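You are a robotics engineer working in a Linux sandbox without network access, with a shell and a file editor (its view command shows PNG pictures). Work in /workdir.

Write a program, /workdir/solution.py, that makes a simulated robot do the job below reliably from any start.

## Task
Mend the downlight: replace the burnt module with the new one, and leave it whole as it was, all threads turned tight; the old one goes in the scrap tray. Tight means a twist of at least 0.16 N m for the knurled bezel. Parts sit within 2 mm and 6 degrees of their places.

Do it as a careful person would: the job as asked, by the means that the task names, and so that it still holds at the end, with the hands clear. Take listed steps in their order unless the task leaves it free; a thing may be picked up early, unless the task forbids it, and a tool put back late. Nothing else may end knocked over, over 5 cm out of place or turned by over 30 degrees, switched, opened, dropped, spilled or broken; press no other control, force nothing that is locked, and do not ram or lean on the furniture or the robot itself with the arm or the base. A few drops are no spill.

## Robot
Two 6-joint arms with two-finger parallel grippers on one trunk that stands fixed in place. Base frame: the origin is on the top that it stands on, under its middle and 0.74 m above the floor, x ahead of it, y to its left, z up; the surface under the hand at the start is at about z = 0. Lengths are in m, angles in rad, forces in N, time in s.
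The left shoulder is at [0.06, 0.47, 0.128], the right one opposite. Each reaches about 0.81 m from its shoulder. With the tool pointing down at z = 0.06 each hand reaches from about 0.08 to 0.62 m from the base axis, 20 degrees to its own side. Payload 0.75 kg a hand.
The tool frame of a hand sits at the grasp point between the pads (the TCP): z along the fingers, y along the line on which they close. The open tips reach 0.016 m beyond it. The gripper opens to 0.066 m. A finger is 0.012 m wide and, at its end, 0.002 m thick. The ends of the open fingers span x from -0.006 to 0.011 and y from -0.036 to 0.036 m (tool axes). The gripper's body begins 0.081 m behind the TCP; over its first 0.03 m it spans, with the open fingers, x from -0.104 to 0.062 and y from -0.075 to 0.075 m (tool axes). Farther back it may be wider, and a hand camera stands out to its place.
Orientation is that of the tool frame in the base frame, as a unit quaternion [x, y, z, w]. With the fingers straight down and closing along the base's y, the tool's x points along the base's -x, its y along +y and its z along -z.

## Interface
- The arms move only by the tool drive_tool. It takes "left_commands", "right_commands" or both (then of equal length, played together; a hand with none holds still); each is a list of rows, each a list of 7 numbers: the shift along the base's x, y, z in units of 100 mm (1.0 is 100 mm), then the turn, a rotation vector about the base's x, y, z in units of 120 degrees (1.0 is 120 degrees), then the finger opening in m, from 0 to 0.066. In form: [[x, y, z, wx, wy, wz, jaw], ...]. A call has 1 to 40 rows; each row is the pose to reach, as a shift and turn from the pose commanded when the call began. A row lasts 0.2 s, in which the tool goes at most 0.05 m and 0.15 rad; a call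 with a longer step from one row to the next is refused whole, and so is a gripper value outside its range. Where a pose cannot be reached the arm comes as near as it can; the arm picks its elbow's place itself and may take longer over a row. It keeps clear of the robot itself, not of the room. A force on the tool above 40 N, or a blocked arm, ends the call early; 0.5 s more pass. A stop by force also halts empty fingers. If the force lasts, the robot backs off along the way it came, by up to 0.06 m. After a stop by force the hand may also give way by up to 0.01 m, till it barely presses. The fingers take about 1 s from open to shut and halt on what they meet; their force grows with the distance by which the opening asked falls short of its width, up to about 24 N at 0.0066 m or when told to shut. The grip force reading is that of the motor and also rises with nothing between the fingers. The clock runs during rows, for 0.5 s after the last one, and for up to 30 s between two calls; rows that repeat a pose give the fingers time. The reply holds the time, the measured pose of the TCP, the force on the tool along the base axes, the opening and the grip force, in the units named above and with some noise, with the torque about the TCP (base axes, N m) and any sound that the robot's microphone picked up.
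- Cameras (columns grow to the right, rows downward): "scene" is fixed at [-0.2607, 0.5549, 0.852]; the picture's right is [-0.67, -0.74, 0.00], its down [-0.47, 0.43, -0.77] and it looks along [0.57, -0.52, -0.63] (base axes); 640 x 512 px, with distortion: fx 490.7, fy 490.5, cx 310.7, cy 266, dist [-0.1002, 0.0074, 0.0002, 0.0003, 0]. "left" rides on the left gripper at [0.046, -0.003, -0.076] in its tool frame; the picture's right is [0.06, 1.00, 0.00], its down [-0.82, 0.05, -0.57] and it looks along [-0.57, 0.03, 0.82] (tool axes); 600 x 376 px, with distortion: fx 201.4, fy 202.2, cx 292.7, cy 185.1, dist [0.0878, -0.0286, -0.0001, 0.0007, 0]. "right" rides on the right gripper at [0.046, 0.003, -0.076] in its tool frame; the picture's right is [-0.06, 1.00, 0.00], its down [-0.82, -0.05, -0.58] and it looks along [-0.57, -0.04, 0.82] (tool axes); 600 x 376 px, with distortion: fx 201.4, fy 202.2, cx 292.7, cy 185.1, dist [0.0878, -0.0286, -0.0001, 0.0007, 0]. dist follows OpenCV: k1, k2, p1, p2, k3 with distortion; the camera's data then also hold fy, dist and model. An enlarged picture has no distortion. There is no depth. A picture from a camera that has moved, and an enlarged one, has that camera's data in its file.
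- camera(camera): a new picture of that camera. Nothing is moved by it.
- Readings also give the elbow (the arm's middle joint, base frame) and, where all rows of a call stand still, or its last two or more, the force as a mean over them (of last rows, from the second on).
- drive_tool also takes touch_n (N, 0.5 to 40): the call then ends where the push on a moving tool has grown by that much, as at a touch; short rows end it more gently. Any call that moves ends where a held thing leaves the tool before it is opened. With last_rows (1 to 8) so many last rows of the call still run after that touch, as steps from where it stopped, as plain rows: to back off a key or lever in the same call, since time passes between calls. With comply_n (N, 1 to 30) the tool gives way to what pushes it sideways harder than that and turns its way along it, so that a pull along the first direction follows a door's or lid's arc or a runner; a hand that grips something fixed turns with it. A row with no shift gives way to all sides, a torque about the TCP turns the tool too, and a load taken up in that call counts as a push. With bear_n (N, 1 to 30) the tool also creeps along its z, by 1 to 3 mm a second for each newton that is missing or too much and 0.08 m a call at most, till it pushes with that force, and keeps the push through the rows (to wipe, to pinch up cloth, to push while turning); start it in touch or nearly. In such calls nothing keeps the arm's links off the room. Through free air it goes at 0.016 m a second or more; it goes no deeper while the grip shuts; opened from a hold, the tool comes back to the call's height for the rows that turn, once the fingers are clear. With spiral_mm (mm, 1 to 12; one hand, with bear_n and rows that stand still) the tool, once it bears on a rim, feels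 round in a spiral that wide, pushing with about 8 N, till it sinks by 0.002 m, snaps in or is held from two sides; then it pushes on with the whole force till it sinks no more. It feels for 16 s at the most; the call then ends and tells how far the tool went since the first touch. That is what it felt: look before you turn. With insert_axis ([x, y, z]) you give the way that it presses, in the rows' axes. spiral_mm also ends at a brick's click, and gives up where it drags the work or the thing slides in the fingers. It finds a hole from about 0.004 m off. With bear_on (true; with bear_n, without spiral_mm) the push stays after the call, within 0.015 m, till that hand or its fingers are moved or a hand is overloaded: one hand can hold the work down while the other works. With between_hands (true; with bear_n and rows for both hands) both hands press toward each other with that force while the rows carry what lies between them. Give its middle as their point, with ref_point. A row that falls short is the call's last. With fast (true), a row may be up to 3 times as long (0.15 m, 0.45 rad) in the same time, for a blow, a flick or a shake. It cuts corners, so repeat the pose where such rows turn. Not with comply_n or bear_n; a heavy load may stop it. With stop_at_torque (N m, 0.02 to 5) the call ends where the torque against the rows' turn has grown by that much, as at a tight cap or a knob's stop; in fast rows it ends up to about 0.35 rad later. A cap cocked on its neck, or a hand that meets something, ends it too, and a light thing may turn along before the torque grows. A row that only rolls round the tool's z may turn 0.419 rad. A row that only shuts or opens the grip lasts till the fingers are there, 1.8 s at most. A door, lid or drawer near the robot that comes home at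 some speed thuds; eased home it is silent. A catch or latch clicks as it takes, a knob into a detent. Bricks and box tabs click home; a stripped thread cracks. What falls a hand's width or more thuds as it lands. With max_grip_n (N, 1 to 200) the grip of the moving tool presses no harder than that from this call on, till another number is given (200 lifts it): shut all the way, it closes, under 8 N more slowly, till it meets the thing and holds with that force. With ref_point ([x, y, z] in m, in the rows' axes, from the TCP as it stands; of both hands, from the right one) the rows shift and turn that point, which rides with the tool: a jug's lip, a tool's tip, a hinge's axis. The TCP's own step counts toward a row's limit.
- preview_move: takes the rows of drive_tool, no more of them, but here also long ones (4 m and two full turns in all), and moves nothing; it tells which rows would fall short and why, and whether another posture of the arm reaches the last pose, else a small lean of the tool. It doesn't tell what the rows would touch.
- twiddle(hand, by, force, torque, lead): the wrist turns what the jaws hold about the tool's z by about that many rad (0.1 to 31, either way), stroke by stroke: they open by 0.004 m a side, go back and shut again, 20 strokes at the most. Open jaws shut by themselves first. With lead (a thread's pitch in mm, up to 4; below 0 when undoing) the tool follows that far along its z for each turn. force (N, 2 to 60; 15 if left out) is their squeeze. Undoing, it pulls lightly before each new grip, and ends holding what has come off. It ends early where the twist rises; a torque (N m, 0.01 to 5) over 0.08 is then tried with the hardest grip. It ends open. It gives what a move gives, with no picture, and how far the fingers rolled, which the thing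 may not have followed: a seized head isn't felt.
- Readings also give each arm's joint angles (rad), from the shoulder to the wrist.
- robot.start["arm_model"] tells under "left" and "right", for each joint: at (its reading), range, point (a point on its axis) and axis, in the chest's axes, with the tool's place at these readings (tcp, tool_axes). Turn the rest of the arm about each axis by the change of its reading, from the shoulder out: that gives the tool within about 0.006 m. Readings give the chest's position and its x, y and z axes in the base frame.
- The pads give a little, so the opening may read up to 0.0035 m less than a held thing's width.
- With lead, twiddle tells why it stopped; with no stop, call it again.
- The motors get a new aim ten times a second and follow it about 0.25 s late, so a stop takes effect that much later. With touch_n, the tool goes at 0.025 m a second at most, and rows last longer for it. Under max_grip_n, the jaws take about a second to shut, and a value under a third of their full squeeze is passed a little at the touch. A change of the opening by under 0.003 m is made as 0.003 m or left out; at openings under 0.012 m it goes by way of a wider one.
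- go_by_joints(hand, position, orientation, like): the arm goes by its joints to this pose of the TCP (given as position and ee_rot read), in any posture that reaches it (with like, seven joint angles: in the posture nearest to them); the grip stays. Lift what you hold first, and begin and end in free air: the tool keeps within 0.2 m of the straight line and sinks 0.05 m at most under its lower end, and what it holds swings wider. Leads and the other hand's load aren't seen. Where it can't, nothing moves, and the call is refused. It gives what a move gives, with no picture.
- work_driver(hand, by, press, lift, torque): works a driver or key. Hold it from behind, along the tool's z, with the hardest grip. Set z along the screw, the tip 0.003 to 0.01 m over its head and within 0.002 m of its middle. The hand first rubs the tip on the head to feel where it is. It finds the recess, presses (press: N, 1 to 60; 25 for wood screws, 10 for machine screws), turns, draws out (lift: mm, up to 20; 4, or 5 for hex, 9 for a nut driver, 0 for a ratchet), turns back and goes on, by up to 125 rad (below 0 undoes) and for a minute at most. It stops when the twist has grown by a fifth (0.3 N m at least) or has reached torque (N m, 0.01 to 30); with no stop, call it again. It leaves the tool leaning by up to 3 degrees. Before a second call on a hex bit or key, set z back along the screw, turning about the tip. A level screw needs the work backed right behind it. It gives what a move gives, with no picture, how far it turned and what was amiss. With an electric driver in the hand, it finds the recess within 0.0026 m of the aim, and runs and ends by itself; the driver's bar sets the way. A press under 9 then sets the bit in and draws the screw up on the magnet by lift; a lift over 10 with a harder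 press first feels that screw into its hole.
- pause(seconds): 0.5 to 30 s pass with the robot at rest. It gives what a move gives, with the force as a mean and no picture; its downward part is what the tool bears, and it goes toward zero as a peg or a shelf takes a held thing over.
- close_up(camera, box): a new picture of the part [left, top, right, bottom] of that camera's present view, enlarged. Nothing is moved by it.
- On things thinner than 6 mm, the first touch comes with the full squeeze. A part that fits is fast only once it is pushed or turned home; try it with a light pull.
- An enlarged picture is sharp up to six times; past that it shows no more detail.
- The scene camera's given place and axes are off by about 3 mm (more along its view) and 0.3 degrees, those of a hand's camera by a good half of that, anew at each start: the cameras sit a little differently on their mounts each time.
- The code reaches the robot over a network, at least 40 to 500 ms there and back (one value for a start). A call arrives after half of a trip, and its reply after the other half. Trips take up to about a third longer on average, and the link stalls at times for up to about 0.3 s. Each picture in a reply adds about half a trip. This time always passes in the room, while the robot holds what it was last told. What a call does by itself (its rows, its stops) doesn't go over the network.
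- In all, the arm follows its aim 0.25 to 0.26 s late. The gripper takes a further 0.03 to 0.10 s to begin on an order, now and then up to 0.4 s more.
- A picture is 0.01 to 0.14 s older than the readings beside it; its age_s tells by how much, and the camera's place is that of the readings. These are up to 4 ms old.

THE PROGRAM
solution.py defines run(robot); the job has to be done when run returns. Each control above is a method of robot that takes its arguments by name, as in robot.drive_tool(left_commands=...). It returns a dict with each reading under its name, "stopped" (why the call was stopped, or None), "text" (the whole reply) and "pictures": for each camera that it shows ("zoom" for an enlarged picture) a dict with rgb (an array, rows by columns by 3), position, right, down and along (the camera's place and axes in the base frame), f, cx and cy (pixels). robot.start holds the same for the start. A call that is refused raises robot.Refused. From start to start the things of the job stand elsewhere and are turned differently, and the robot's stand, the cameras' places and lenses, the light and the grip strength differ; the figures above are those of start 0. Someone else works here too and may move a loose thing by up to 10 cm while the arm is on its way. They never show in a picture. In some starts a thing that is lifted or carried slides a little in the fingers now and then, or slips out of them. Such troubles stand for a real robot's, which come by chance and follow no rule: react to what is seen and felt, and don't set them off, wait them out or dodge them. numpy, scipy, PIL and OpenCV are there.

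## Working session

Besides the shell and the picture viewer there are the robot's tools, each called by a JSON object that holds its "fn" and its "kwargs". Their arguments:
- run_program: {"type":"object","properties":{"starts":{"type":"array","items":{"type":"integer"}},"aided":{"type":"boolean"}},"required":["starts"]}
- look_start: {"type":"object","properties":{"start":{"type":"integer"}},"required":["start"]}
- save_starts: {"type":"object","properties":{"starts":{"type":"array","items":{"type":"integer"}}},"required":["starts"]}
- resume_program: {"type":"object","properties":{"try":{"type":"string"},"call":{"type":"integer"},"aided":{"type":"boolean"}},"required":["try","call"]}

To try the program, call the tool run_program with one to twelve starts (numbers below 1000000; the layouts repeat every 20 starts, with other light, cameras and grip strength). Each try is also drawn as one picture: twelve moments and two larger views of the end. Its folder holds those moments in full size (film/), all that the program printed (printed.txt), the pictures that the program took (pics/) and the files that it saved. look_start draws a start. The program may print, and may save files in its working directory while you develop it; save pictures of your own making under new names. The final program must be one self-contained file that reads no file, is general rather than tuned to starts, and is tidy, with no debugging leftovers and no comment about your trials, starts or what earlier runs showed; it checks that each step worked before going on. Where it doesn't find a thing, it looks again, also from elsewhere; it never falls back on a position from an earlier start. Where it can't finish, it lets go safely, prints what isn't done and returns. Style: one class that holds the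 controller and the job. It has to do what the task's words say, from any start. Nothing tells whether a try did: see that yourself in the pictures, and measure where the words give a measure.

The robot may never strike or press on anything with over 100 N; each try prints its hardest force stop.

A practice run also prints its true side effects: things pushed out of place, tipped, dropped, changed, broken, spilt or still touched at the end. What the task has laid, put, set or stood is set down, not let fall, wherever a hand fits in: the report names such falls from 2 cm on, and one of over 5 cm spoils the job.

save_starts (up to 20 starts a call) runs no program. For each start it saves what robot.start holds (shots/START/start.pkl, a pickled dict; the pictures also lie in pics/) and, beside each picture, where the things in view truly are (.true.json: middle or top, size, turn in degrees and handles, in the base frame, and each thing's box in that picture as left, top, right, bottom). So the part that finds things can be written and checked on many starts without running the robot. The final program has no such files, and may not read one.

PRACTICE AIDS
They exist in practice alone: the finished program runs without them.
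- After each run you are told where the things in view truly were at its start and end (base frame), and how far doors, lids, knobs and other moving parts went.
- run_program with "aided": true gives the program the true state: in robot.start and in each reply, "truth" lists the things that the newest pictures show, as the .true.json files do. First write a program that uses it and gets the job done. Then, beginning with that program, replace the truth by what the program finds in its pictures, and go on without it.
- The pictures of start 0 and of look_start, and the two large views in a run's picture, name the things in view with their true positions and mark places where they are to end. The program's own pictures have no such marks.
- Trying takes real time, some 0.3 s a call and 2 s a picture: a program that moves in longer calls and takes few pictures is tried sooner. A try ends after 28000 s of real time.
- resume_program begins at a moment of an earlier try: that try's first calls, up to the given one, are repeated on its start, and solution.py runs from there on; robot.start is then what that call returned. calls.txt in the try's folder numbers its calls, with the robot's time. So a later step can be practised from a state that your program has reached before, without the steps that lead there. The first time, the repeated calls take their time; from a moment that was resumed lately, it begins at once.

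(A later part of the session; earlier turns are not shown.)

View /workdir/mine/m.png

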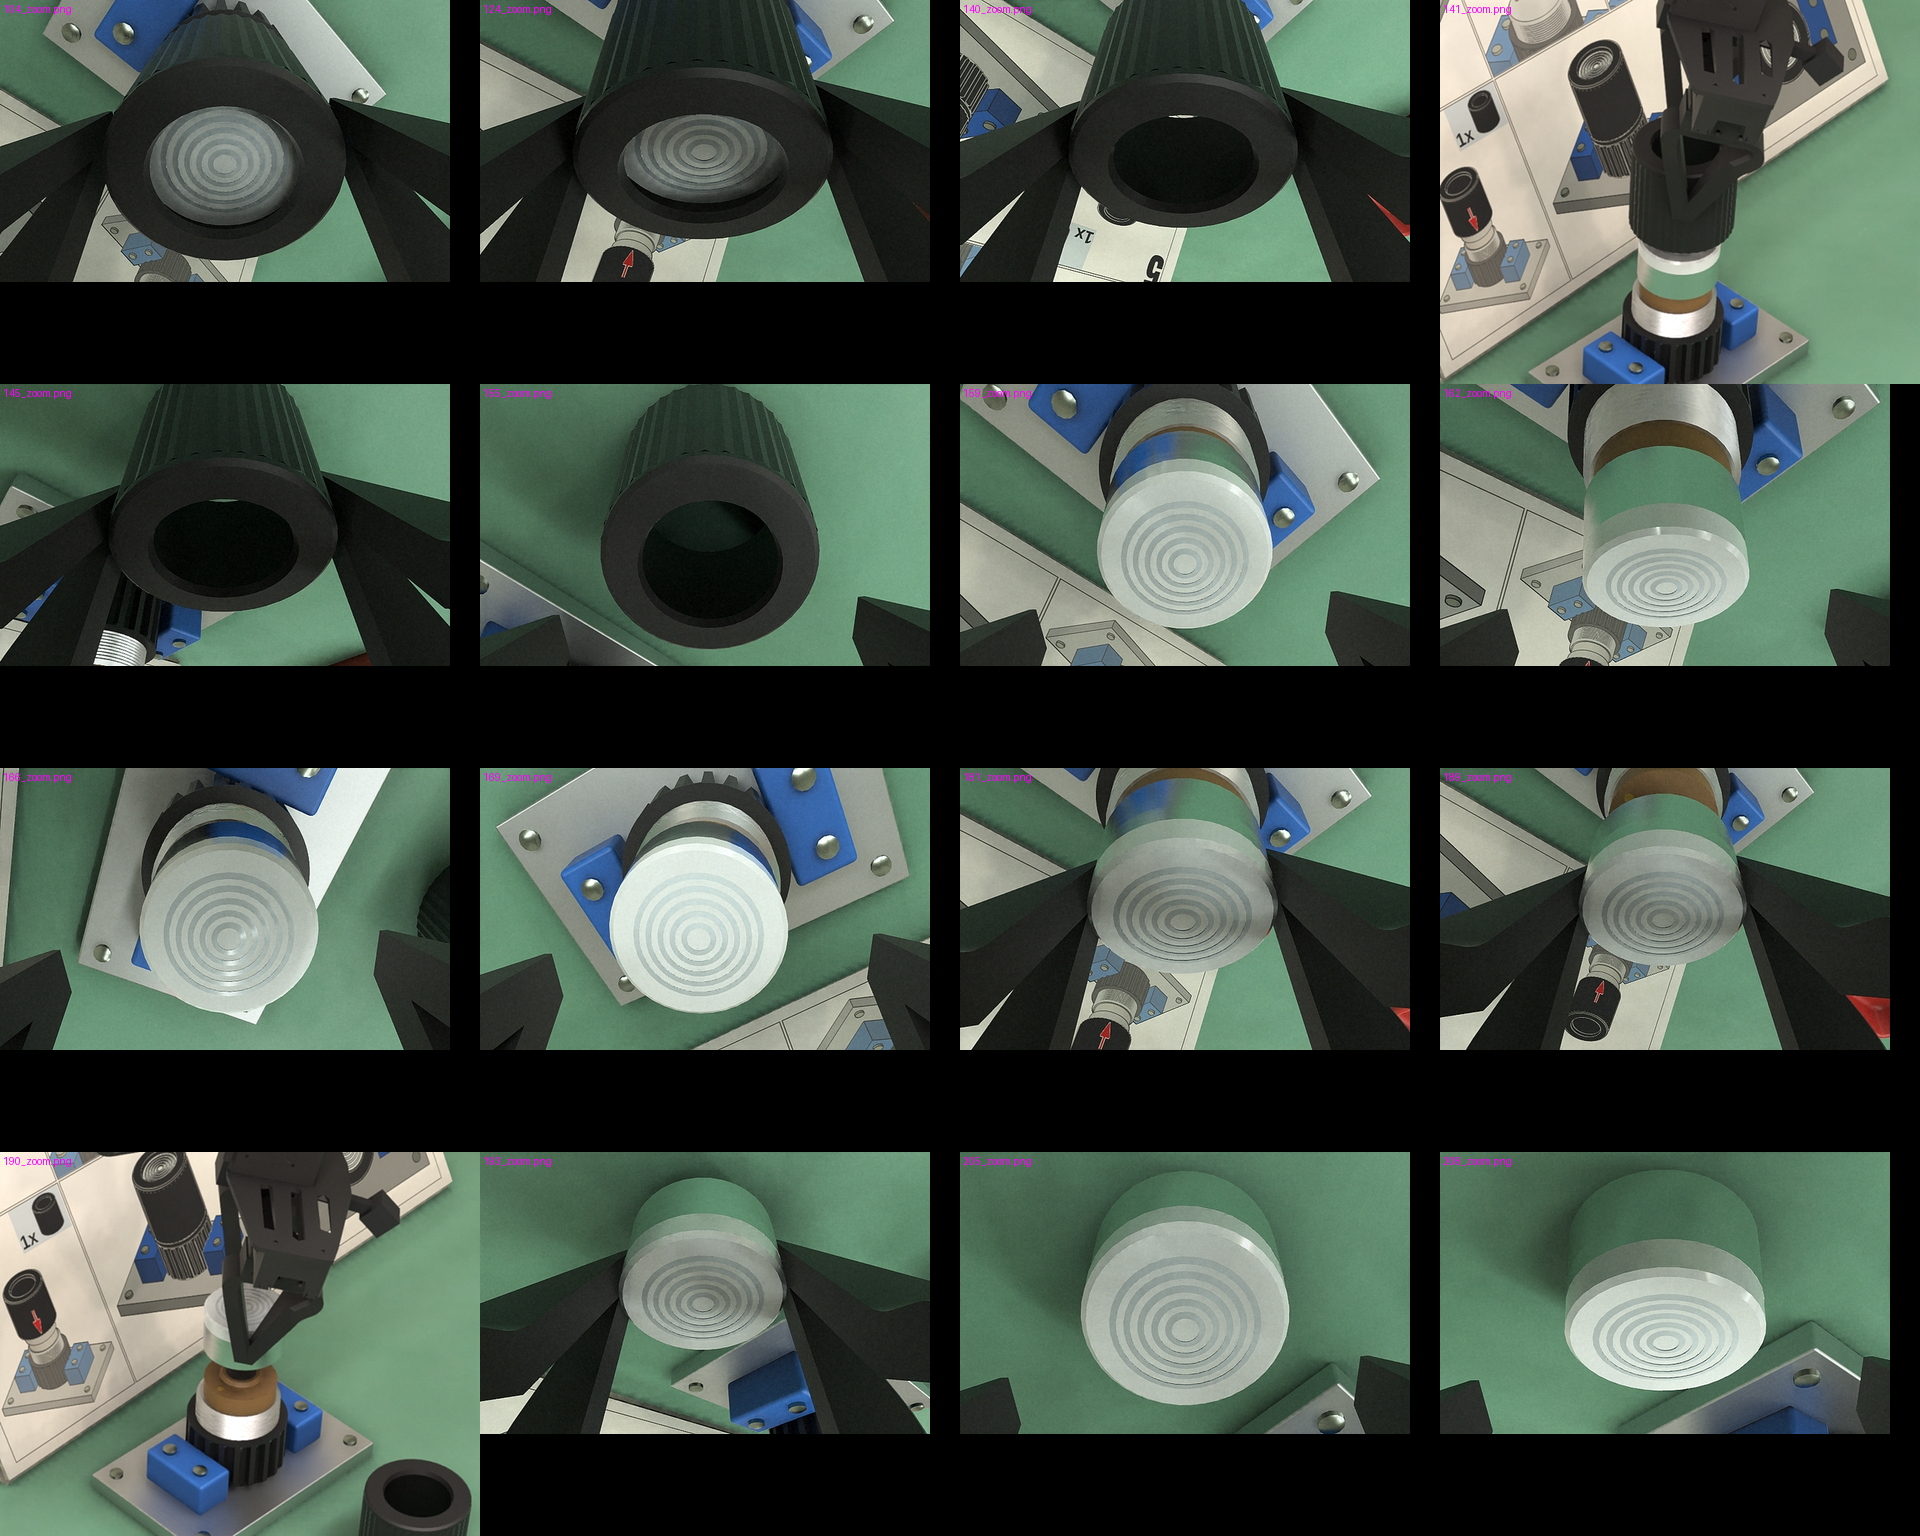

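```bash
cd /workdir; cat b.sh; wc -l src/*; cat src/a_geom.py
```

```text
#!/bin/bash
cd /workdir/src; cat a_geom.py b_vision.py c_ctl.py $( [ -f d_job.py ] && echo d_job.py ) dev.py "$@" > ../solution.py; python -m py_compile ../solution.py
  118 src/a_geom.py
  211 src/b_vision.py
  182 src/c_ctl.py
   32 src/dev.py
    1 src/mark.py
   21 src/x1.py
   26 src/x2.py
  591 total
"""Mend a downlight: swap its burnt module for the new one and screw it together again."""
from types import SimpleNamespace

import cv2
import numpy as np
from numpy.linalg import inv, norm
from scipy.spatial.transform import Rotation

UP = np.array([0.0, 0.0, 1.0])
DOWN = np.diag([-1.0, 1.0, -1.0, 1.0])
OPEN = 0.066
JOINTS = [0, 1, 3, 4, 5, 6]
PLAY = np.array([5.5, 10.0, 8.5, 2.0, 2.5, 7.0]) / 1e3  # how far each joint trails its aim
ROLL_LIMIT = 2.9

# Spread of the arm's errors: joint offsets, give under gravity, camera mount, foot of the arm.
ARM_ERRORS = np.r_[[0.035] * 6, 0, 0.02, 0.01, 0, 0.01, 0, [0.002] * 3, [0.004] * 3, 0.008, 0.008, 0.004]


# ---------------------------------------------------------------- geometry

def frame(shift=(0, 0, 0), turn=(0, 0, 0)):
    pose = np.eye(4)
    pose[:3, :3] = cv2.Rodrigues(np.array(turn, float))[0]
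    pose[:3, 3] = shift
    return pose


def pose_of(position, axes):
    return frame(position, Rotation.from_matrix(np.array(axes, float).T).as_rotvec())


def turn_of(pose):
    return Rotation.from_matrix(pose[:3, :3]).as_rotvec()


def twist_of(pose):
    return np.r_[pose[:3, 3], turn_of(pose)]


def place(pose, points):
    return np.asarray(points, float) @ pose[:3, :3].T + pose[:3, 3]


def shifted(pose, by):
    return frame(by) @ pose


def unit(v):
    return v / (norm(v, axis=-1, keepdims=True) + 1e-12)


def wrap(angle, period=2 * np.pi):
    return (angle + period / 2) % period - period / 2


def yaw_of(pose):
    return np.arctan2(pose[1, 0], pose[0, 0])


def tilt_of(pose):
    return np.arccos(np.clip(pose[2, 2], -1, 1))


def swing(a, b):
    """The shortest turn that takes direction a to direction b."""
    axis = np.cross(a, b)
    return unit(axis) * np.arctan2(norm(axis), a @ b)


def tool_pose(point, yaw, lean=0.0):
    """Fingers down at a point, facing yaw, their tips leaning forward."""
    return frame(point, UP * yaw) @ DOWN @ frame(turn=(0, -lean, 0))


def ramp(x, low, high):
    return np.clip((x - low) / (high - low), 0, 1)


# ---------------------------------------------------------------- kinematics

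def forward(arm, q):
    """Tool pose and Jacobian at the joint angles q."""
    pose, axes, points = np.eye(4), [], []
    for axis, point, angle in zip(arm.axes, arm.points, q - arm.zero):
        axes.append(pose[:3, :3] @ axis)
        points.append(place(pose, point))
        link = frame(turn=axis * angle)
        link[:3, 3] = point - link[:3, :3] @ point
        pose = pose @ link
    pose = pose @ arm.tool
    axes = np.array(axes)
    return pose, np.vstack([np.cross(axes, pose[:3, 3] - points).T, axes.T])


def inverse(arm, goal, q):
    """Joint angles near q for a tool pose, or as close to it as the arm gets."""
    q = np.array(q, float)
    for _ in range(25):
        pose, jac = forward(arm, q)
        error = np.r_[goal[:3, 3] - pose[:3, 3], turn_of(goal @ inv(pose))]
        if np.abs(error).max() < 1e-5:
            break
        step = np.linalg.solve(jac.T @ jac + 1e-5 * np.eye(6), jac.T @ error)
        q += step * min(1, 0.4 / np.abs(step).max())
        q[2] = max(q[2], 0.3)
    return q


def true_tool(arm, q, errors):
    """Where the tool really is when the joints read q."""
    lever = forward(arm, q)[1][2]
    return shifted(forward(arm, q + errors[:6] + errors[6:12] * lever)[0], errors[18:])


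def true_camera(arm, q, errors):
    return true_tool(arm, q, errors) @ frame(errors[12:15], errors[15:18]) @ arm.mount
```

```bash
cd /workdir; cat src/b_vision.py
```

```text
# ---------------------------------------------------------------- pictures

BENCH = np.array([88.0, 134.0, 100.0])  # pictures are balanced so that the bench has this colour


def camera_pose(picture):
    return pose_of(picture["position"], [picture["right"], picture["down"], picture["along"]])


def project(lens, points):
    """Pixels of points given in the camera's frame."""
    depth = np.maximum(points[..., 2], 1e-3)
    x, y = points[..., 0] / depth, points[..., 1] / depth
    if lens.get("dist") is not None:
        r2 = np.minimum(x * x + y * y, 2.5)
        bend = 1 + lens["dist"][0] * r2 + lens["dist"][1] * r2 * r2
        x, y = x * bend, y * bend
    return np.stack([lens["f"] * x + lens["cx"], lens.get("fy", lens["f"]) * y + lens["cy"]], -1)


def make_view(picture, pose):
    """A colour-balanced picture with a soft mask for each colour that matters."""
    image = cv2.GaussianBlur(np.asarray(picture["rgb"], np.float32), (0, 0), 0.7)
    r, g, b = cv2.split(image)
    bench = (g > 1.2 * r) & (g > 1.1 * b) & (g > 50)
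    if bench.mean() > 0.01:
        image *= (BENCH / np.median(image[bench], axis=0)).astype(np.float32)
    r, g, b = cv2.split(image)
    light = (r + g + b) / 3
    scale = light + 15
    green = ramp((g - np.maximum(r, b)) / scale, 0.08, 0.17) * ramp(light, 35, 50)
    blue = ramp((b - np.maximum(r, g)) / scale, 0.15, 0.35) * ramp(b, 40, 60)
    dark = ramp(light, 70, 50) * (1 - green) * (1 - blue)
    yellow = ramp((np.minimum(r, g) - b) / scale, 0.25, 0.45)
    red = ramp((r - g) / scale, 0.4, 0.7)
    pale = (1 - green) * (1 - blue) * (1 - dark) * (1 - yellow) * (1 - red)
    masks = dict(green=green, blue=blue, dark=dark, yellow=yellow, red=red, pale=pale, any=np.ones_like(light))
    return SimpleNamespace(lens=picture, pose=pose, image=image, light=light, masks=masks)


def mask(view, colours):
    if colours not in view.masks:
        view.masks[colours] = np.minimum(1, sum(view.masks[name] for name in colours.split()))
    return view.masks[colours]


def sample(image, pixels):
    flat = pixels.reshape(len(pixels), -1, 2).astype(np.float32)
    values = cv2.remap(image, flat[..., 0], flat[..., 1], cv2.INTER_LINEAR, borderMode=cv2.BORDER_CONSTANT)
    return values.reshape(pixels.shape[:-1] + image.shape[2:])


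# ---------------------------------------------------------------- outlines
# An outline is a list of edges (points, outward directions, colours inside, colours outside)
# in the thing's own frame, as seen from an eye at some place in that frame.

def rim(eye, radius, z, side=(-2, 2), centre=(0, 0), count=90):
    """A level circle; side limits it by the cosine of the angle towards the eye."""
    angle = np.arange(count) * 2 * np.pi / count
    out = np.c_[np.cos(angle), np.sin(angle), 0 * angle]
    points = out * radius + [*centre, z]
    facing = (unit((eye - points)[:, :2]) * out[:, :2]).sum(1)
    keep = (facing > side[0]) & (facing < side[1])
    return points[keep], np.cross(UP, out[keep]), out[keep]


def flanks(eye, radius, low, high):
    """The two sides of an upright cylinder."""
    z = np.arange(low + 0.001, high, 0.0015)
    spread = np.arccos(min(1, radius / norm(eye[:2])))
    angle = np.repeat(np.arctan2(eye[1], eye[0]) + np.array([-spread, spread]), len(z))
    out = np.c_[np.cos(angle), np.sin(angle), 0 * angle]
    return out * radius + np.outer(np.tile(z, 2), UP), np.tile(UP, (len(out), 1)), out


def stretch(start, end, out):
    count = int(norm(np.subtract(end, start)) / 0.002)
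    points = np.linspace(start, end, count + 1)[1:-1]
    return points, np.tile(unit(np.subtract(end, start)), (len(points), 1)), np.tile(out, (len(points), 1))


def join(edges):
    return tuple(np.concatenate(part) for part in zip(*edges))


def block(eye, low, high, rounding):
    """The silhouette of a box with rounded edges."""
    corners, edges = np.array([np.add(low, rounding), np.subtract(high, rounding)]), []
    for axis in range(3):
        a, b = (axis + 1) % 3, (axis + 2) % 3
        for i, j in np.ndindex(2, 2):
            ends, out = corners.copy(), np.zeros(3)
            ends[:, a], ends[:, b], out[a], out[b] = corners[i, a], corners[j, b], 2 * i - 1, 2 * j - 1
            faces = out * (eye - ends[0]) > rounding
            if faces[a] != faces[b]:
                across = unit(np.cross(ends[1] - ends[0], eye - ends[0]))
                across *= np.sign(across @ out)
                edges.append(stretch(*(ends + rounding * across), across))
    return join(edges)


def behind_cylinder(points, eye, radius, low, high):
    ray = eye - points + 1e-12
    span = np.sort(np.c_[low - points[:, 2], high - points[:, 2]] / ray[:, 2:], 1).clip(0, 1)
    nearest = -(points[:, :2] * ray[:, :2]).sum(1) / (ray[:, :2] ** 2).sum(1)
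    nearest = np.clip(nearest, span[:, 0], span[:, 1])
    return (span[:, 1] > span[:, 0]) & (norm(points[:, :2] + nearest[:, None] * ray[:, :2], axis=1) < radius)


def behind_box(points, eye, low, high):
    ray = eye - points + 1e-12
    a, b = (low - points) / ray, (high - points) / ray
    return np.maximum(np.minimum(a, b).max(1), 0) < np.minimum(np.maximum(a, b).min(1), 1)


def without(edge, hidden):
    return tuple(part[~hidden] for part in edge)


def jig_outline(eye):
    """The plate and the two blue blocks that hold the lamp."""
    blocks = [np.array([(-0.0221, a, 0.0058), (0.0221, b, 0.03055)]) for a, b in ((0.027, 0.0502), (-0.0502, -0.027))]
    corners = np.array([(1, 1, 1), (-1, 1, 1), (-1, -1, 1), (1, -1, 1)]) * (0.045, 0.07, 0.008)
    plate = join([stretch(a, b, unit((a + b) * (1, 1, 0))) for a, b in zip(corners, np.roll(corners, 1, 0))])
    for low, high in blocks:
        plate = without(plate, behind_box(plate[0], eye, low - 0.002, high + 0.002))
    jaws = join([block(eye, low, high, 0.00225) for low, high in blocks])
    jaws = without(jaws, jaws[0][:, 2] < 0.011)
    return [(without(edge, behind_cylinder(edge[0], eye, 0.031, 0, 0.105)), inside, outside)
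            for edge, inside, outside in ((plate, "pale", "green"), (jaws, "blue", "pale green"))]


def bezel_outline(eye):
    return [(rim(eye, 0.02857, 0.0499, (-2, 0)), "dark", "pale green blue"),
            (flanks(eye, 0.0288, 0.001, 0.049), "dark", "pale green blue"),
            (rim(eye, 0.019, 0.0509, (0.3, 2)), "pale green", "dark")]


def lamp_outline(eye):
    """The jig with the closed lamp in it."""
    lift = UP * 0.0485
    return jig_outline(eye) + [((edge[0] + lift, *edge[1:]), a, b) for edge, a, b in bezel_outline(eye - lift)]


# ---------------------------------------------------------------- fitting

def drawn(view, seen, edge):
    """Those points of an edge that lie in the picture, their pixels and outward directions there."""
    points, along, out = edge
    pixels = project(view.lens, place(seen, points))
    normals = unit(project(view.lens, place(seen, points + 1e-4 * along)) - pixels)[:, ::-1] * (1, -1)
    normals *= np.sign((normals * (project(view.lens, place(seen, points + 1e-4 * out)) - pixels)).sum(1))[:, None]
    keep = ((pixels > 4) & (pixels < np.array(view.light.shape[::-1]) - 5)).all(1)
    return points[keep], pixels[keep], normals[keep]


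def match_edges(view, seen, outline, reach):
    """Look along each outline point's normal for the colour change that belongs there."""
    found = [(np.zeros((0, 3)), np.zeros((0, 2)), np.zeros((0, 2)), np.zeros(0))]
    steps = np.arange(-reach - 2, reach + 3.0)
    for edge, inside, outside in outline(inv(seen)[:3, 3]):
        points, pixels, normals = drawn(view, seen, edge)
        if not len(points):
            continue
        lines = pixels[:, None] + steps[:, None] * normals[:, None]
        colour = sample(view.image, lines)
        change = norm(colour[:, 2:] - colour[:, :-2], axis=2)
        before, here, after = change[:, :-2], change[:, 1:-1], change[:, 2:]
        fits = sample(mask(view, inside), lines)[:, :-4] * sample(mask(view, outside), lines)[:, 4:]
        weight = fits * ramp(here, 6, 20) * (here >= before) * (here >= after)
        best = np.arange(len(points)), (weight * np.sqrt(here) * np.exp(-0.5 * (steps[2:-2] / reach) ** 2)).argmax(1)
        fine = 0.5 * (before - after)[best] / np.minimum((before + after - 2 * here)[best], -1e-6)
        offset = best[1] - reach + np.clip(fine, -0.5, 0.5)
        found.append((points, pixels + offset[:, None] * normals, normals, weight[best]))
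    return join(found)


def slide(view, pose, outline, reach):
    """Shift a pose across the picture, by up to reach pixels, to where its outline fits best."""
    seen, pad = inv(view.pose) @ pose, reach + 8
    votes = np.zeros((2 * reach + 1,) * 2, np.float32)
    for edge, inside, outside in outline(inv(seen)[:3, 3]):
        inner, outer = np.pad(mask(view, inside), pad), np.pad(mask(view, outside), pad)
        for _, pixel, normal in zip(*drawn(view, seen, edge)):
            (a, b), (c, d) = (np.round(pixel + side * normal).astype(int) + pad - reach for side in (-3, 3))
            votes += inner[b:b + len(votes), a:a + len(votes)] * outer[d:d + len(votes), c:c + len(votes)]
    row, column = np.unravel_index(cv2.GaussianBlur(votes, (0, 0), 1).argmax(), votes.shape)
    seen[:2, 3] += (np.array([column, row]) - reach) * seen[2, 3] / view.lens["f"]
    return view.pose @ seen


def fit(view, pose, outline, spread=(0.01,) * 3 + (0.1,) * 3, reaches=(12, 6, 3, 3)):
    """The pose that lays an outline on the picture's edges; spread is how well the guess is known."""
    guess, x, prior = inv(view.pose) @ pose, np.zeros(6), np.array(spread) ** -2.0

    def misfit(x):
        return ((project(view.lens, place(guess @ frame(x[:3], x[3:]), points)) - pixels) * normals).sum(1)

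    for reach in reaches:
        points, pixels, normals, weight = match_edges(view, guess @ frame(x[:3], x[3:]), outline, reach)
        for scale in np.geomspace(reach / 2, max(0.5, reach / 8), 4):
            miss = misfit(x)
            jac = np.stack([(misfit(x + 1e-6 * e) - miss) / 1e-6 for e in np.eye(6)], 1)
            trust = weight / (1 + (miss / scale) ** 2) ** 2 / max(1, scale) ** 2
            certainty = jac.T @ (trust[:, None] * jac) + np.diag(prior)
            x = x - np.linalg.solve(certainty, jac.T @ (trust * miss) + prior * x)
    good = (np.abs(misfit(x)) < 1.2) & (weight > 0.3)
    return SimpleNamespace(pose=view.pose @ guess @ frame(x[:3], x[3:]), spread=inv(certainty),
                           count=good.sum(), share=good.sum() / max(1, len(good)))
```

```bash
cd /workdir; cat src/c_ctl.py; cat src/dev.py; cat src/x1.py; cat src/x2.py
```

```text
class Mender:
    """Drives both arms and does the job."""

    def __init__(self, robot):
        self.robot = robot
        self.state = dict(robot.start)
        self.lenses = dict(robot.start["pictures"])
        self.arms = {side: self.make_arm(side) for side in ("left", "right")}
        self.jig = None

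    # ------------------------------------------------------------ readings

    def make_arm(self, side):
        model = self.state["arm_model"][side]
        chest = pose_of(self.state["chest position"], self.state["chest axes"])
        arm = SimpleNamespace(
            side=side, zero=np.array(model["at"])[JOINTS], limits=np.array(model["range"])[JOINTS],
            points=place(chest, np.array(model["point"])[JOINTS]),
            axes=unit(np.array(model["axis"])[JOINTS] @ chest[:3, :3].T),
            tool=chest @ pose_of(model["tcp"], model["tool_axes"]),
            errors=np.zeros(len(ARM_ERRORS)), doubt=np.diag(ARM_ERRORS ** 2), slack=np.zeros(6), jaw=OPEN)
        arm.shoulder, arm.q = arm.points[1], arm.zero.copy()
        arm.mount = inv(arm.tool) @ camera_pose(self.lenses[side])
        arm.aim = inverse(arm, tool_pose(arm.tool[:3, 3] + 0.008 * UP, yaw_of(arm.tool @ DOWN)), arm.q)
        return arm

    def ask(self, control, **arguments):
        reply = getattr(self.robot, control)(**arguments)
        self.state.update(reply)
        for side, arm in self.arms.items():
            if side + "_position" in reply:
                pose = frame(reply[side + "_position"], Rotation.from_quat(reply[side + "_ee_rot"]).as_rotvec())
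                arm.q = inverse(arm, pose, np.array(reply[side + "_joint angles"])[JOINTS])
        return reply

    def hand(self, arm):
        return true_tool(arm, arm.q, arm.errors)

    def width(self, arm):
        return self.state[arm.side + "_grip_width"]

    # ------------------------------------------------------------ moving

    def joints_for(self, arm, pose, near=None):
        """The joint readings at which the tool truly has this pose."""
        q = near
        if near is None:
            bearing = self.bearing(arm, pose[:3, 3])
            q = np.array([bearing, 0.1, 1.7, 0, 1.3, wrap(bearing - np.arctan2(-pose[0, 1], pose[1, 1]))])
        q = inverse(arm, shifted(pose, -arm.errors[18:]), q)
        return q - arm.errors[:6] - arm.errors[6:12] * forward(arm, q)[1][2]

    def bearing(self, arm, point):
        return np.arctan2(point[1] - arm.shoulder[1], point[0] - arm.shoulder[0])

    def drive(self, arm, aims, **options):
        """Play a list of joint aims as rows, and keep track of the aim and of the slack in each joint."""
        for first in range(0, len(aims), 40):
            part, start, before = aims[first:first + 40], forward(arm, arm.aim)[0], arm.q
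            rows = []
            for aim in part:
                pose = forward(arm, aim)[0]
                rows.append([*(pose - start)[:3, 3] * 10, *turn_of(pose @ inv(start)) / np.radians(120), arm.jaw])
            reply = self.ask("drive_tool", **{arm.side + "_commands": np.array(rows).tolist()}, **options)
            path, moved = np.array([arm.aim, *part]), arm.q - before
            if reply["stopped"]:
                fine = np.concatenate([np.linspace(a, b, 20) for a, b in zip(path, path[1:])])
                path = fine[:norm(fine - (arm.aim + moved), axis=1).argmin() + 1]
            if len(part) == 1:
                slack = np.clip(arm.slack + path[-1] - arm.aim - moved, -PLAY, PLAY)
                arm.slack = np.where(np.abs(moved) > 0.003, np.sign(moved) * PLAY, slack)
            else:
                for step in np.diff(path, axis=0):
                    arm.slack = np.clip(arm.slack + step, -PLAY, PLAY)
            arm.aim = path[-1]
            if reply["stopped"]:
                return reply["stopped"]
        return None

    def follow(self, arm, path, **options):
        """Lead the joints along a path, with each aim ahead of its joint by the joint's play."""
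        aims, slack, last = [], arm.slack, arm.q
        for q in path:
            slack, last = np.clip(slack + 4 * (q - last), -PLAY, PLAY), q
            aims.append(arm.aim + q - arm.q + slack - arm.slack)
        return self.drive(arm, aims, **options)

    def travel(self, arm, goal, pace=0.03, **options):
        """Go in a straight line to a tool pose."""
        start, end = self.hand(arm), self.joints_for(arm, goal)
        shift, tilt = (goal - start)[:3, 3], swing(start[:3, 2], goal[:3, 2])
        swept = max(norm(tilt), abs(end[0] - arm.q[0])) + abs(end[5] - arm.q[5])
        count = int(max(norm(shift) / pace, swept / 0.11)) + 1
        path, q = [], arm.q
        for part in np.arange(1, count + 1) / count:
            pose = frame(turn=tilt * part) @ start
            pose[:3, 3] = start[:3, 3] + shift * part
            q = self.joints_for(arm, pose, q)
            path.append(np.r_[q[:5], arm.q[5] + (end[5] - arm.q[5]) * part])
        return self.follow(arm, path, **options)

    def nudge(self, arm, shift, point=(0, 0, 0), **options):
        """Shift a point that rides with the tool by a little, allowing for the play in the joints."""
        pose, jac = forward(arm, arm.q)
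        effect = jac[:3] - np.cross(pose[:3, :3] @ point, jac[3:].T).T
        aim, aim_jac = forward(arm, arm.aim)
        share = np.linalg.solve(aim_jac, np.eye(6)[:, :3])
        free = -0.8 * (PLAY + arm.slack), 0.8 * (PLAY - arm.slack)
        order = np.zeros(3)
        for gain in [1] + [0.8] * 7:
            turns = share @ order
            order = order + gain * (shift - effect @ (turns - np.clip(turns, *free)))
        order *= min(1, 0.04 / (norm(order) + 1e-9))
        return self.drive(arm, [inverse(arm, shifted(aim, order), arm.aim)], **options)

    def roll(self, arm, angle, pace=0.4, **options):
        """Turn the last joint alone."""
        count = int(abs(angle) / pace) + 1
        return self.drive(arm, [arm.aim + np.eye(6)[5] * angle * k / count for k in range(1, count + 1)], **options)

    def grip(self, arm, opening):
        arm.jaw = opening
        self.drive(arm, [arm.aim])
        return self.width(arm)

    def creep(self, arm, goal, point=(0, 0, 0), pace=0.004):
        """Take a point of the tool straight up or down to a goal, holding it on the goal's vertical."""
        start = place(self.hand(arm), point)[2]
        for z in np.linspace(start, goal[2], int(abs(goal[2] - start) / pace) + 2)[1:]:
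            self.nudge(arm, np.r_[goal[:2], z] - place(self.hand(arm), point), point)

    def settle(self, arm, goal, point=(0, 0, 0), within=0.0004, height=0.001, tries=12):
        """Nudge a point of the tool until it is at a goal."""
        for _ in range(tries):
            error = goal - place(self.hand(arm), point)
            if norm(error[:2]) < within and abs(error[2]) < height:
                return True
            self.nudge(arm, error * (0.8, 0.8, 0.5 if abs(error[2]) > height else 0), point)
        return False

    # ------------------------------------------------------------ looking

    def look(self, camera, centre=None, radius=0.0):
        """A view from a camera: the whole picture, or enlarged round a ball."""
        lens, arm = self.lenses[camera], self.arms.get(camera)
        if centre is None:
            picture = self.ask("camera", camera=camera)["pictures"][camera]
        else:
            pose = true_camera(arm, arm.q, arm.errors) if arm else camera_pose(lens)
            corners = place(inv(pose), centre) + radius * np.vstack([np.eye(3), -np.eye(3)])
            pixels, size = project(lens, corners), np.array(np.shape(lens["rgb"])[1::-1])
            half = size * np.clip((np.ptp(pixels, axis=0) / size).max(), 1 / 6, 1) / 2
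            middle = np.clip((pixels.min(0) + pixels.max(0)) / 2, half, size - half)
            box = np.r_[middle - half, middle + half].round().astype(int).tolist()
            picture = self.ask("close_up", camera=camera, box=box)["pictures"]["zoom"]
        pose = camera_pose(picture)
        if arm:
            arm.q = inverse(arm, pose @ inv(arm.mount), arm.q)
            pose = true_camera(arm, arm.q, arm.errors)
        return make_view(picture, pose)

    def sight_jig(self, arm, outline=jig_outline, rough=False):
        """Compare the jig in the hand's picture with where it stands, and correct the arm's model by it."""
        view = self.look(arm.side, self.jig[:3, 3] + 0.04 * UP, 0.09 if rough else 0.065)
        pose = slide(view, self.jig, outline, 70) if rough else self.jig
        found = fit(view, pose, outline, reaches=(20, 12, 6, 3, 3) if rough else (8, 4, 3))
        if found.share < 0.55 or found.count < 100:
            return False
        seen = inv(view.pose) @ found.pose

        def misfit(errors):
            return twist_of(inv(true_camera(arm, arm.q, errors) @ seen) @ self.jig)

        errors, noise = arm.errors, 2 * found.spread + np.diag([1e-4] * 3 + [1e-3] * 3) ** 2
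        for _ in range(3):
            miss = misfit(errors)
            jac = np.stack([(misfit(errors + 1e-5 * e) - miss) / 1e-5 for e in np.eye(len(errors))], 1)
            gain = arm.doubt @ jac.T @ inv(jac @ arm.doubt @ jac.T + noise)
            errors = arm.errors - gain @ (miss + jac @ (arm.errors - errors))
        arm.errors, arm.doubt = errors, arm.doubt - gain @ jac @ arm.doubt
        return True

import pickle
from PIL import Image
np.set_printoptions(precision=2, suppress=True, linewidth=170)
class Dev(Mender):
    def __init__(s, robot, load=None):
        s.log=[]; s.views=[]; s.n=0
        if load:
            d=pickle.loads(__import__('base64').b64decode(load)); s.__dict__.update(d); s.robot=robot; s.state=dict(robot.start)
            for k,l in s.lenses.items(): l['rgb']=np.zeros(l['rgb'],np.uint8)
            s.ask('pause',seconds=.5)
        else: super().__init__(robot)
    def ask(s, control, **a):
        r=super().ask(control, **a); s.n+=1
        s.log.append((control,a,{k:v for k,v in r.items() if k not in('pictures','text')}))
        if r['stopped']: print('   STOP',s.n,r['stopped'])
        x=[l for l in r['text'].split('\n') if l and not l.startswith(('left','right','chest','clock')) and control=='drive_tool']
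        if x: print('   >>',s.n,x)
        return r
    def mark(s,name):
        d={k:v for k,v in s.__dict__.items() if k not in('robot','state','log','views')}
        d['lenses']={k:{**l,'rgb':np.shape(l['rgb'])} for k,l in s.lenses.items()}
        open(f'mark_{name}.txt','w').write(__import__('base64').b64encode(pickle.dumps(d)).decode()); print('MARK',name,'call',s.n,'t',s.state.get('clock'))
    def keep(s,tag,view,arm=None,**k):
        s.views.append(dict(tag=tag,pic=view.lens,pose=view.pose,hand=None if arm is None else s.hand(arm),width=arm and s.width(arm),truth=s.state.get('truth'),jig=s.jig,**k)); return view
    def say(s,arm,t=''):
        T=inv(s.jig)@s.hand(arm); h=arm.side
        print(t,'p',(T[:3,3]*1e3).round(1),'tilt',np.degrees(T[:2,2]).round(1),'q6 %.2f'%arm.q[5],'F',s.state[h+'_contact_force'],'M',s.state[h+'_ft_torque'],'w',s.width(arm),s.state[h+'_grasp_force'])
    def truth(s,name):
        t=s.state.get('truth') or []; t=t['things'] if isinstance(t,dict) else t
        return next((x for x in t if x['name']==name and 'centre' in x),None)
    def save(s): pickle.dump(s.log,open('log.pkl','wb')); pickle.dump(s.views,open('views.pkl','wb'))
def run(robot):
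    s=Dev(robot)
    try:
        c=s.truth('knurled bezel')['centre']; s.jig=frame([c[0],c[1],0]); J=s.jig[:3,3]
        a=s.arms['right' if J[1]<-.01 else 'left']; o=s.arms['left' if a.side=='right' else 'right']; az=s.bearing(a,J)
        s.travel(o,tool_pose([.3,o.shoulder[1],.28],0))
        for k,(yaw,lean,z,dr,dt) in enumerate([(0,.2,.17,-.02,0),(0,.3,.135,0,0),(.8,.4,.15,-.05,-.05),(-.8,.4,.15,-.05,.05),(-2,0,.135,0,0),(2,0,.135,0,0),(0,0,.135,0,0)]):
            s.travel(a,tool_pose(J+Rotation.from_euler('z',az).apply([dr,dt,z]),az+yaw,lean)); s.say(a)
            h0=s.hand(a); ok=s.sight_jig(a,lamp_outline,rough=k<1); print('sight',ok,twist_of(inv(h0)@s.hand(a))*1e3)
        print(a.errors*1e3, np.sqrt(np.diag(a.doubt))*1e3)
        s.mark('cal')
        G=J+[0,0,.088]; z=.0485
        s.roll(a,2.8-a.q[5]); s.say(a); s.travel(a,tool_pose(G+[0,0,.025],az-2.8)); s.say(a); s.creep(a,G,pace=.006); s.say(a)
        for k in range(5):
            print(s.settle(a,G)); s.say(a,'set'); s.grip(a,0); s.say(a,'shut')
            for i in range(4): s.roll(a,-1.4,.2); s.say(a,'  turn')
            s.grip(a,OPEN); s.say(a,'open'); s.roll(a,2.8); s.say(a,'back')
            v=s.keep('unscrew',s.look(a.side,J+[0,0,.085],.04),a); f=fit(v,frame(J+[0,0,z]),bezel_outline); z=f.pose[2,3]; print('bezel',twist_of(inv(s.jig)@f.pose)*1e3,f.count,f.share,s.truth('knurled bezel'))
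            if k<4: s.roll(a,2.8); s.say(a,'back')
        s.mark('free')
    finally: s.save()
def run(robot):
    s=Dev(robot,MARK)
    try:
        J=s.jig[:3,3]; a=s.arms['right']; az=s.bearing(a,J); L=.25
        def tour(tag,P,r,h,poses=((0,.25,0),(0,.6,-.03),(1.2,0,0),(-1.2,.0,0))):
            for yaw,lean,dr in poses:
                s.travel(a,tool_pose(P+Rotation.from_euler('z',az).apply([dr,0,h]),az+yaw,lean)); s.ask('pause',seconds=.5)
                s.keep(tag,s.look(a.side,P,r),a)
            s.travel(a,tool_pose(P+[0,0,h],az,L))
        def take(P,h,lift,tag):
            s.travel(a,tool_pose(P+[0,0,h+.03],az,L)); s.travel(a,tool_pose(P+[0,0,h+.015],az,L)); s.creep(a,P+[0,0,h-.001],pace=.008); s.say(a,'down')
            print(s.settle(a,P+[0,0,h],within=.0005)); s.say(a,'set'); s.grip(a,0); s.say(a,'shut')
            s.keep(tag+' held',s.look(a.side,s.hand(a)[:3,3],.035),a)
            for z in np.arange(.004,lift,.004):
                s.nudge(a,P+[0,0,h+z]-s.hand(a)[:3,3]); s.say(a,'  up')
            s.keep(tag+' held',s.look(a.side,s.hand(a)[:3,3],.04),a); s.keep(tag+' scene',s.look('scene',P+[0,0,h+lift-.02],.045),a)
        def put(P,h,tag):
            s.travel(a,tool_pose(np.r_[P[:2],s.hand(a)[2,3]],az,L)); s.travel(a,tool_pose(P+[0,0,h+.012],az,L)); s.keep(tag+' held',s.look(a.side,s.hand(a)[:3,3],.04),a)
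            for i in range(6): s.nudge(a,np.array([0,0,-.003])); s.say(a,'  dn')
            s.grip(a,OPEN); s.say(a,'open'); s.travel(a,tool_pose(P+[0,0,h+.05],az,L))
        s.travel(a,tool_pose(J+[0,0,.125],az,0))
        take(J,.092,.058,'bezel'); B=np.array([.25,-.17,0]); put(B,.092-.0532,'bezel'); s.keep('bezel table',s.look(a.side,B+[0,0,.03],.04),a)
        s.travel(a,tool_pose(B+[0,0,.14],az,L)); tour('lens stack',J+[0,0,.075],.04,.06); print(s.state['truth']); s.mark('open')
        take(J,.092,.025,'lens'); B=np.array([.33,-.27,0]); put(B,.092-.072,'lens'); tour('lens table',B+[0,0,.012],.032,.05); print(s.state['truth'])
        s.travel(a,tool_pose(B+[0,0,.12],az,L)); tour('burnt stack',J+[0,0,.065],.033,.045); print(s.state['truth']); s.mark('bare')
    finally: s.save()
```

```bash
cd /workdir; ls runs/018_start0 runs/018_start0/pics | head -60; tail -30 runs/018_start0/calls.txt | cut -c1-200; cat mont.py; cat shots/0/pics/*scene.true.json | head -80
```

```text
runs/018_start0:
calls.txt
film
film.png
log.pkl
mark_open.txt
pics
printed.txt
solution.py
views.pkl

runs/018_start0/pics:
104_zoom.json
104_zoom.png
124_zoom.json
124_zoom.png
140_zoom.json
140_zoom.png
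141_zoom.json
141_zoom.png
145_zoom.json
145_zoom.png
155_zoom.json
155_zoom.png
159_zoom.json
159_zoom.png
162_zoom.json
162_zoom.png
166_zoom.json
166_zoom.png
169_zoom.json
169_zoom.png
181_zoom.json
181_zoom.png
189_zoom.json
189_zoom.png
190_zoom.json
190_zoom.png
193_zoom.json
193_zoom.png
205_zoom.json
205_zoom.png
208_zoom.json
208_zoom.png
150 189.1 s drive_tool
151 189.9 s drive_tool
152 190.7 s drive_tool
153 192.4 s drive_tool
154 192.5 s close_up
155 193.4 s drive_tool
156 194.2 s drive_tool
157 195.0 s drive_tool
158 195.8 s drive_tool
159 196.6 s drive_tool
160 197.4 s drive_tool
161 197.5 s close_up
162 197.7 s close_up
163 199.5 s drive_tool
164 200.7 s drive_tool
165 200.8 s close_up
166 201.7 s drive_tool
167 202.5 s drive_tool
168 203.3 s drive_tool
169 204.1 s drive_tool
170 204.9 s drive_tool
171 205.7 s drive_tool
172 206.9 s drive_tool
173 207.9 s drive_tool
174 208.7 s drive_tool
175 209.8 s pause
176 209.9 s close_up
177 212.4 s drive_tool
178 213.5 s pause
179 213.6 s close_up
import sys
from PIL import Image, ImageDraw
out=sys.argv[1]; cols=int(sys.argv[2]); sc=float(sys.argv[3]); fs=sys.argv[4:]
ims=[Image.open(f).convert('RGB') for f in fs]
w=int(max(i.width for i in ims)*sc);h=int(max(i.height for i in ims)*sc)
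M=Image.new('RGB',(w*cols,h*((len(ims)+cols-1)//cols)))
for k,(i,f) in enumerate(zip(ims,fs)):
    i=i.resize((int(i.width*sc),int(i.height*sc)),Image.LANCZOS); ImageDraw.Draw(i).text((3,3),f.split('/')[-1],fill=(255,0,255))
    M.paste(i,((k%cols)*w,(k//cols)*h))
M.save(out)
{"time_s": 0.0, "things": [{"name": "new module", "centre": [0.236, -0.304, 0.008], "size": [0.041, 0.041, 0.015], "yaw": 68.0, "tilt": 0, "foot_top_z": [0.0, 0.015], "box": [420, 280, 436, 295]}, {"name": "frosted lens", "centre": [0.367, -0.15, 0.091], "size": [0.045, 0.045, 0.013], "yaw": -90.0, "tilt": 0, "foot_top_z": [0.084, 0.097], "box": [345, 257, 360, 265]}, {"name": "knurled bezel", "centre": [0.367, -0.15, 0.074], "size": [0.057, 0.057, 0.052], "yaw": -90.0, "tilt": 0, "foot_top_z": [0.049, 0.1], "box": [340, 254, 364, 284]}, {"name": "scrap tray", "top": [0.357, 0.135, 0.004], "size": [0.118, 0.088], "yaw": -87.0}, {"name": "leaflet", "centre": [0.551, -0.249, 0.133], "size": [0.42, 0.193, 0.265], "yaw": -87.0, "tilt": 0, "foot_top_z": [0.0, 0.265], "box": [252, 131, 399, 294]}, {"name": "screw holder", "centre": [0.267, 0.71, 0.008], "size": [0.19, 0.04, 0.016], "yaw": -90.0, "tilt": 0, "foot_top_z": [0.0, 0.016], "box": [22, 501, 88, 541]}, {"name": "scrap tray", "centre": [0.357, 0.135, 0.018], "size": [0.15, 0.12, 0.035], "yaw": -87.0, "tilt": 0, "foot_top_z": [0.0, 0.035], "box": [224, 312, 304, 376]}]}
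```

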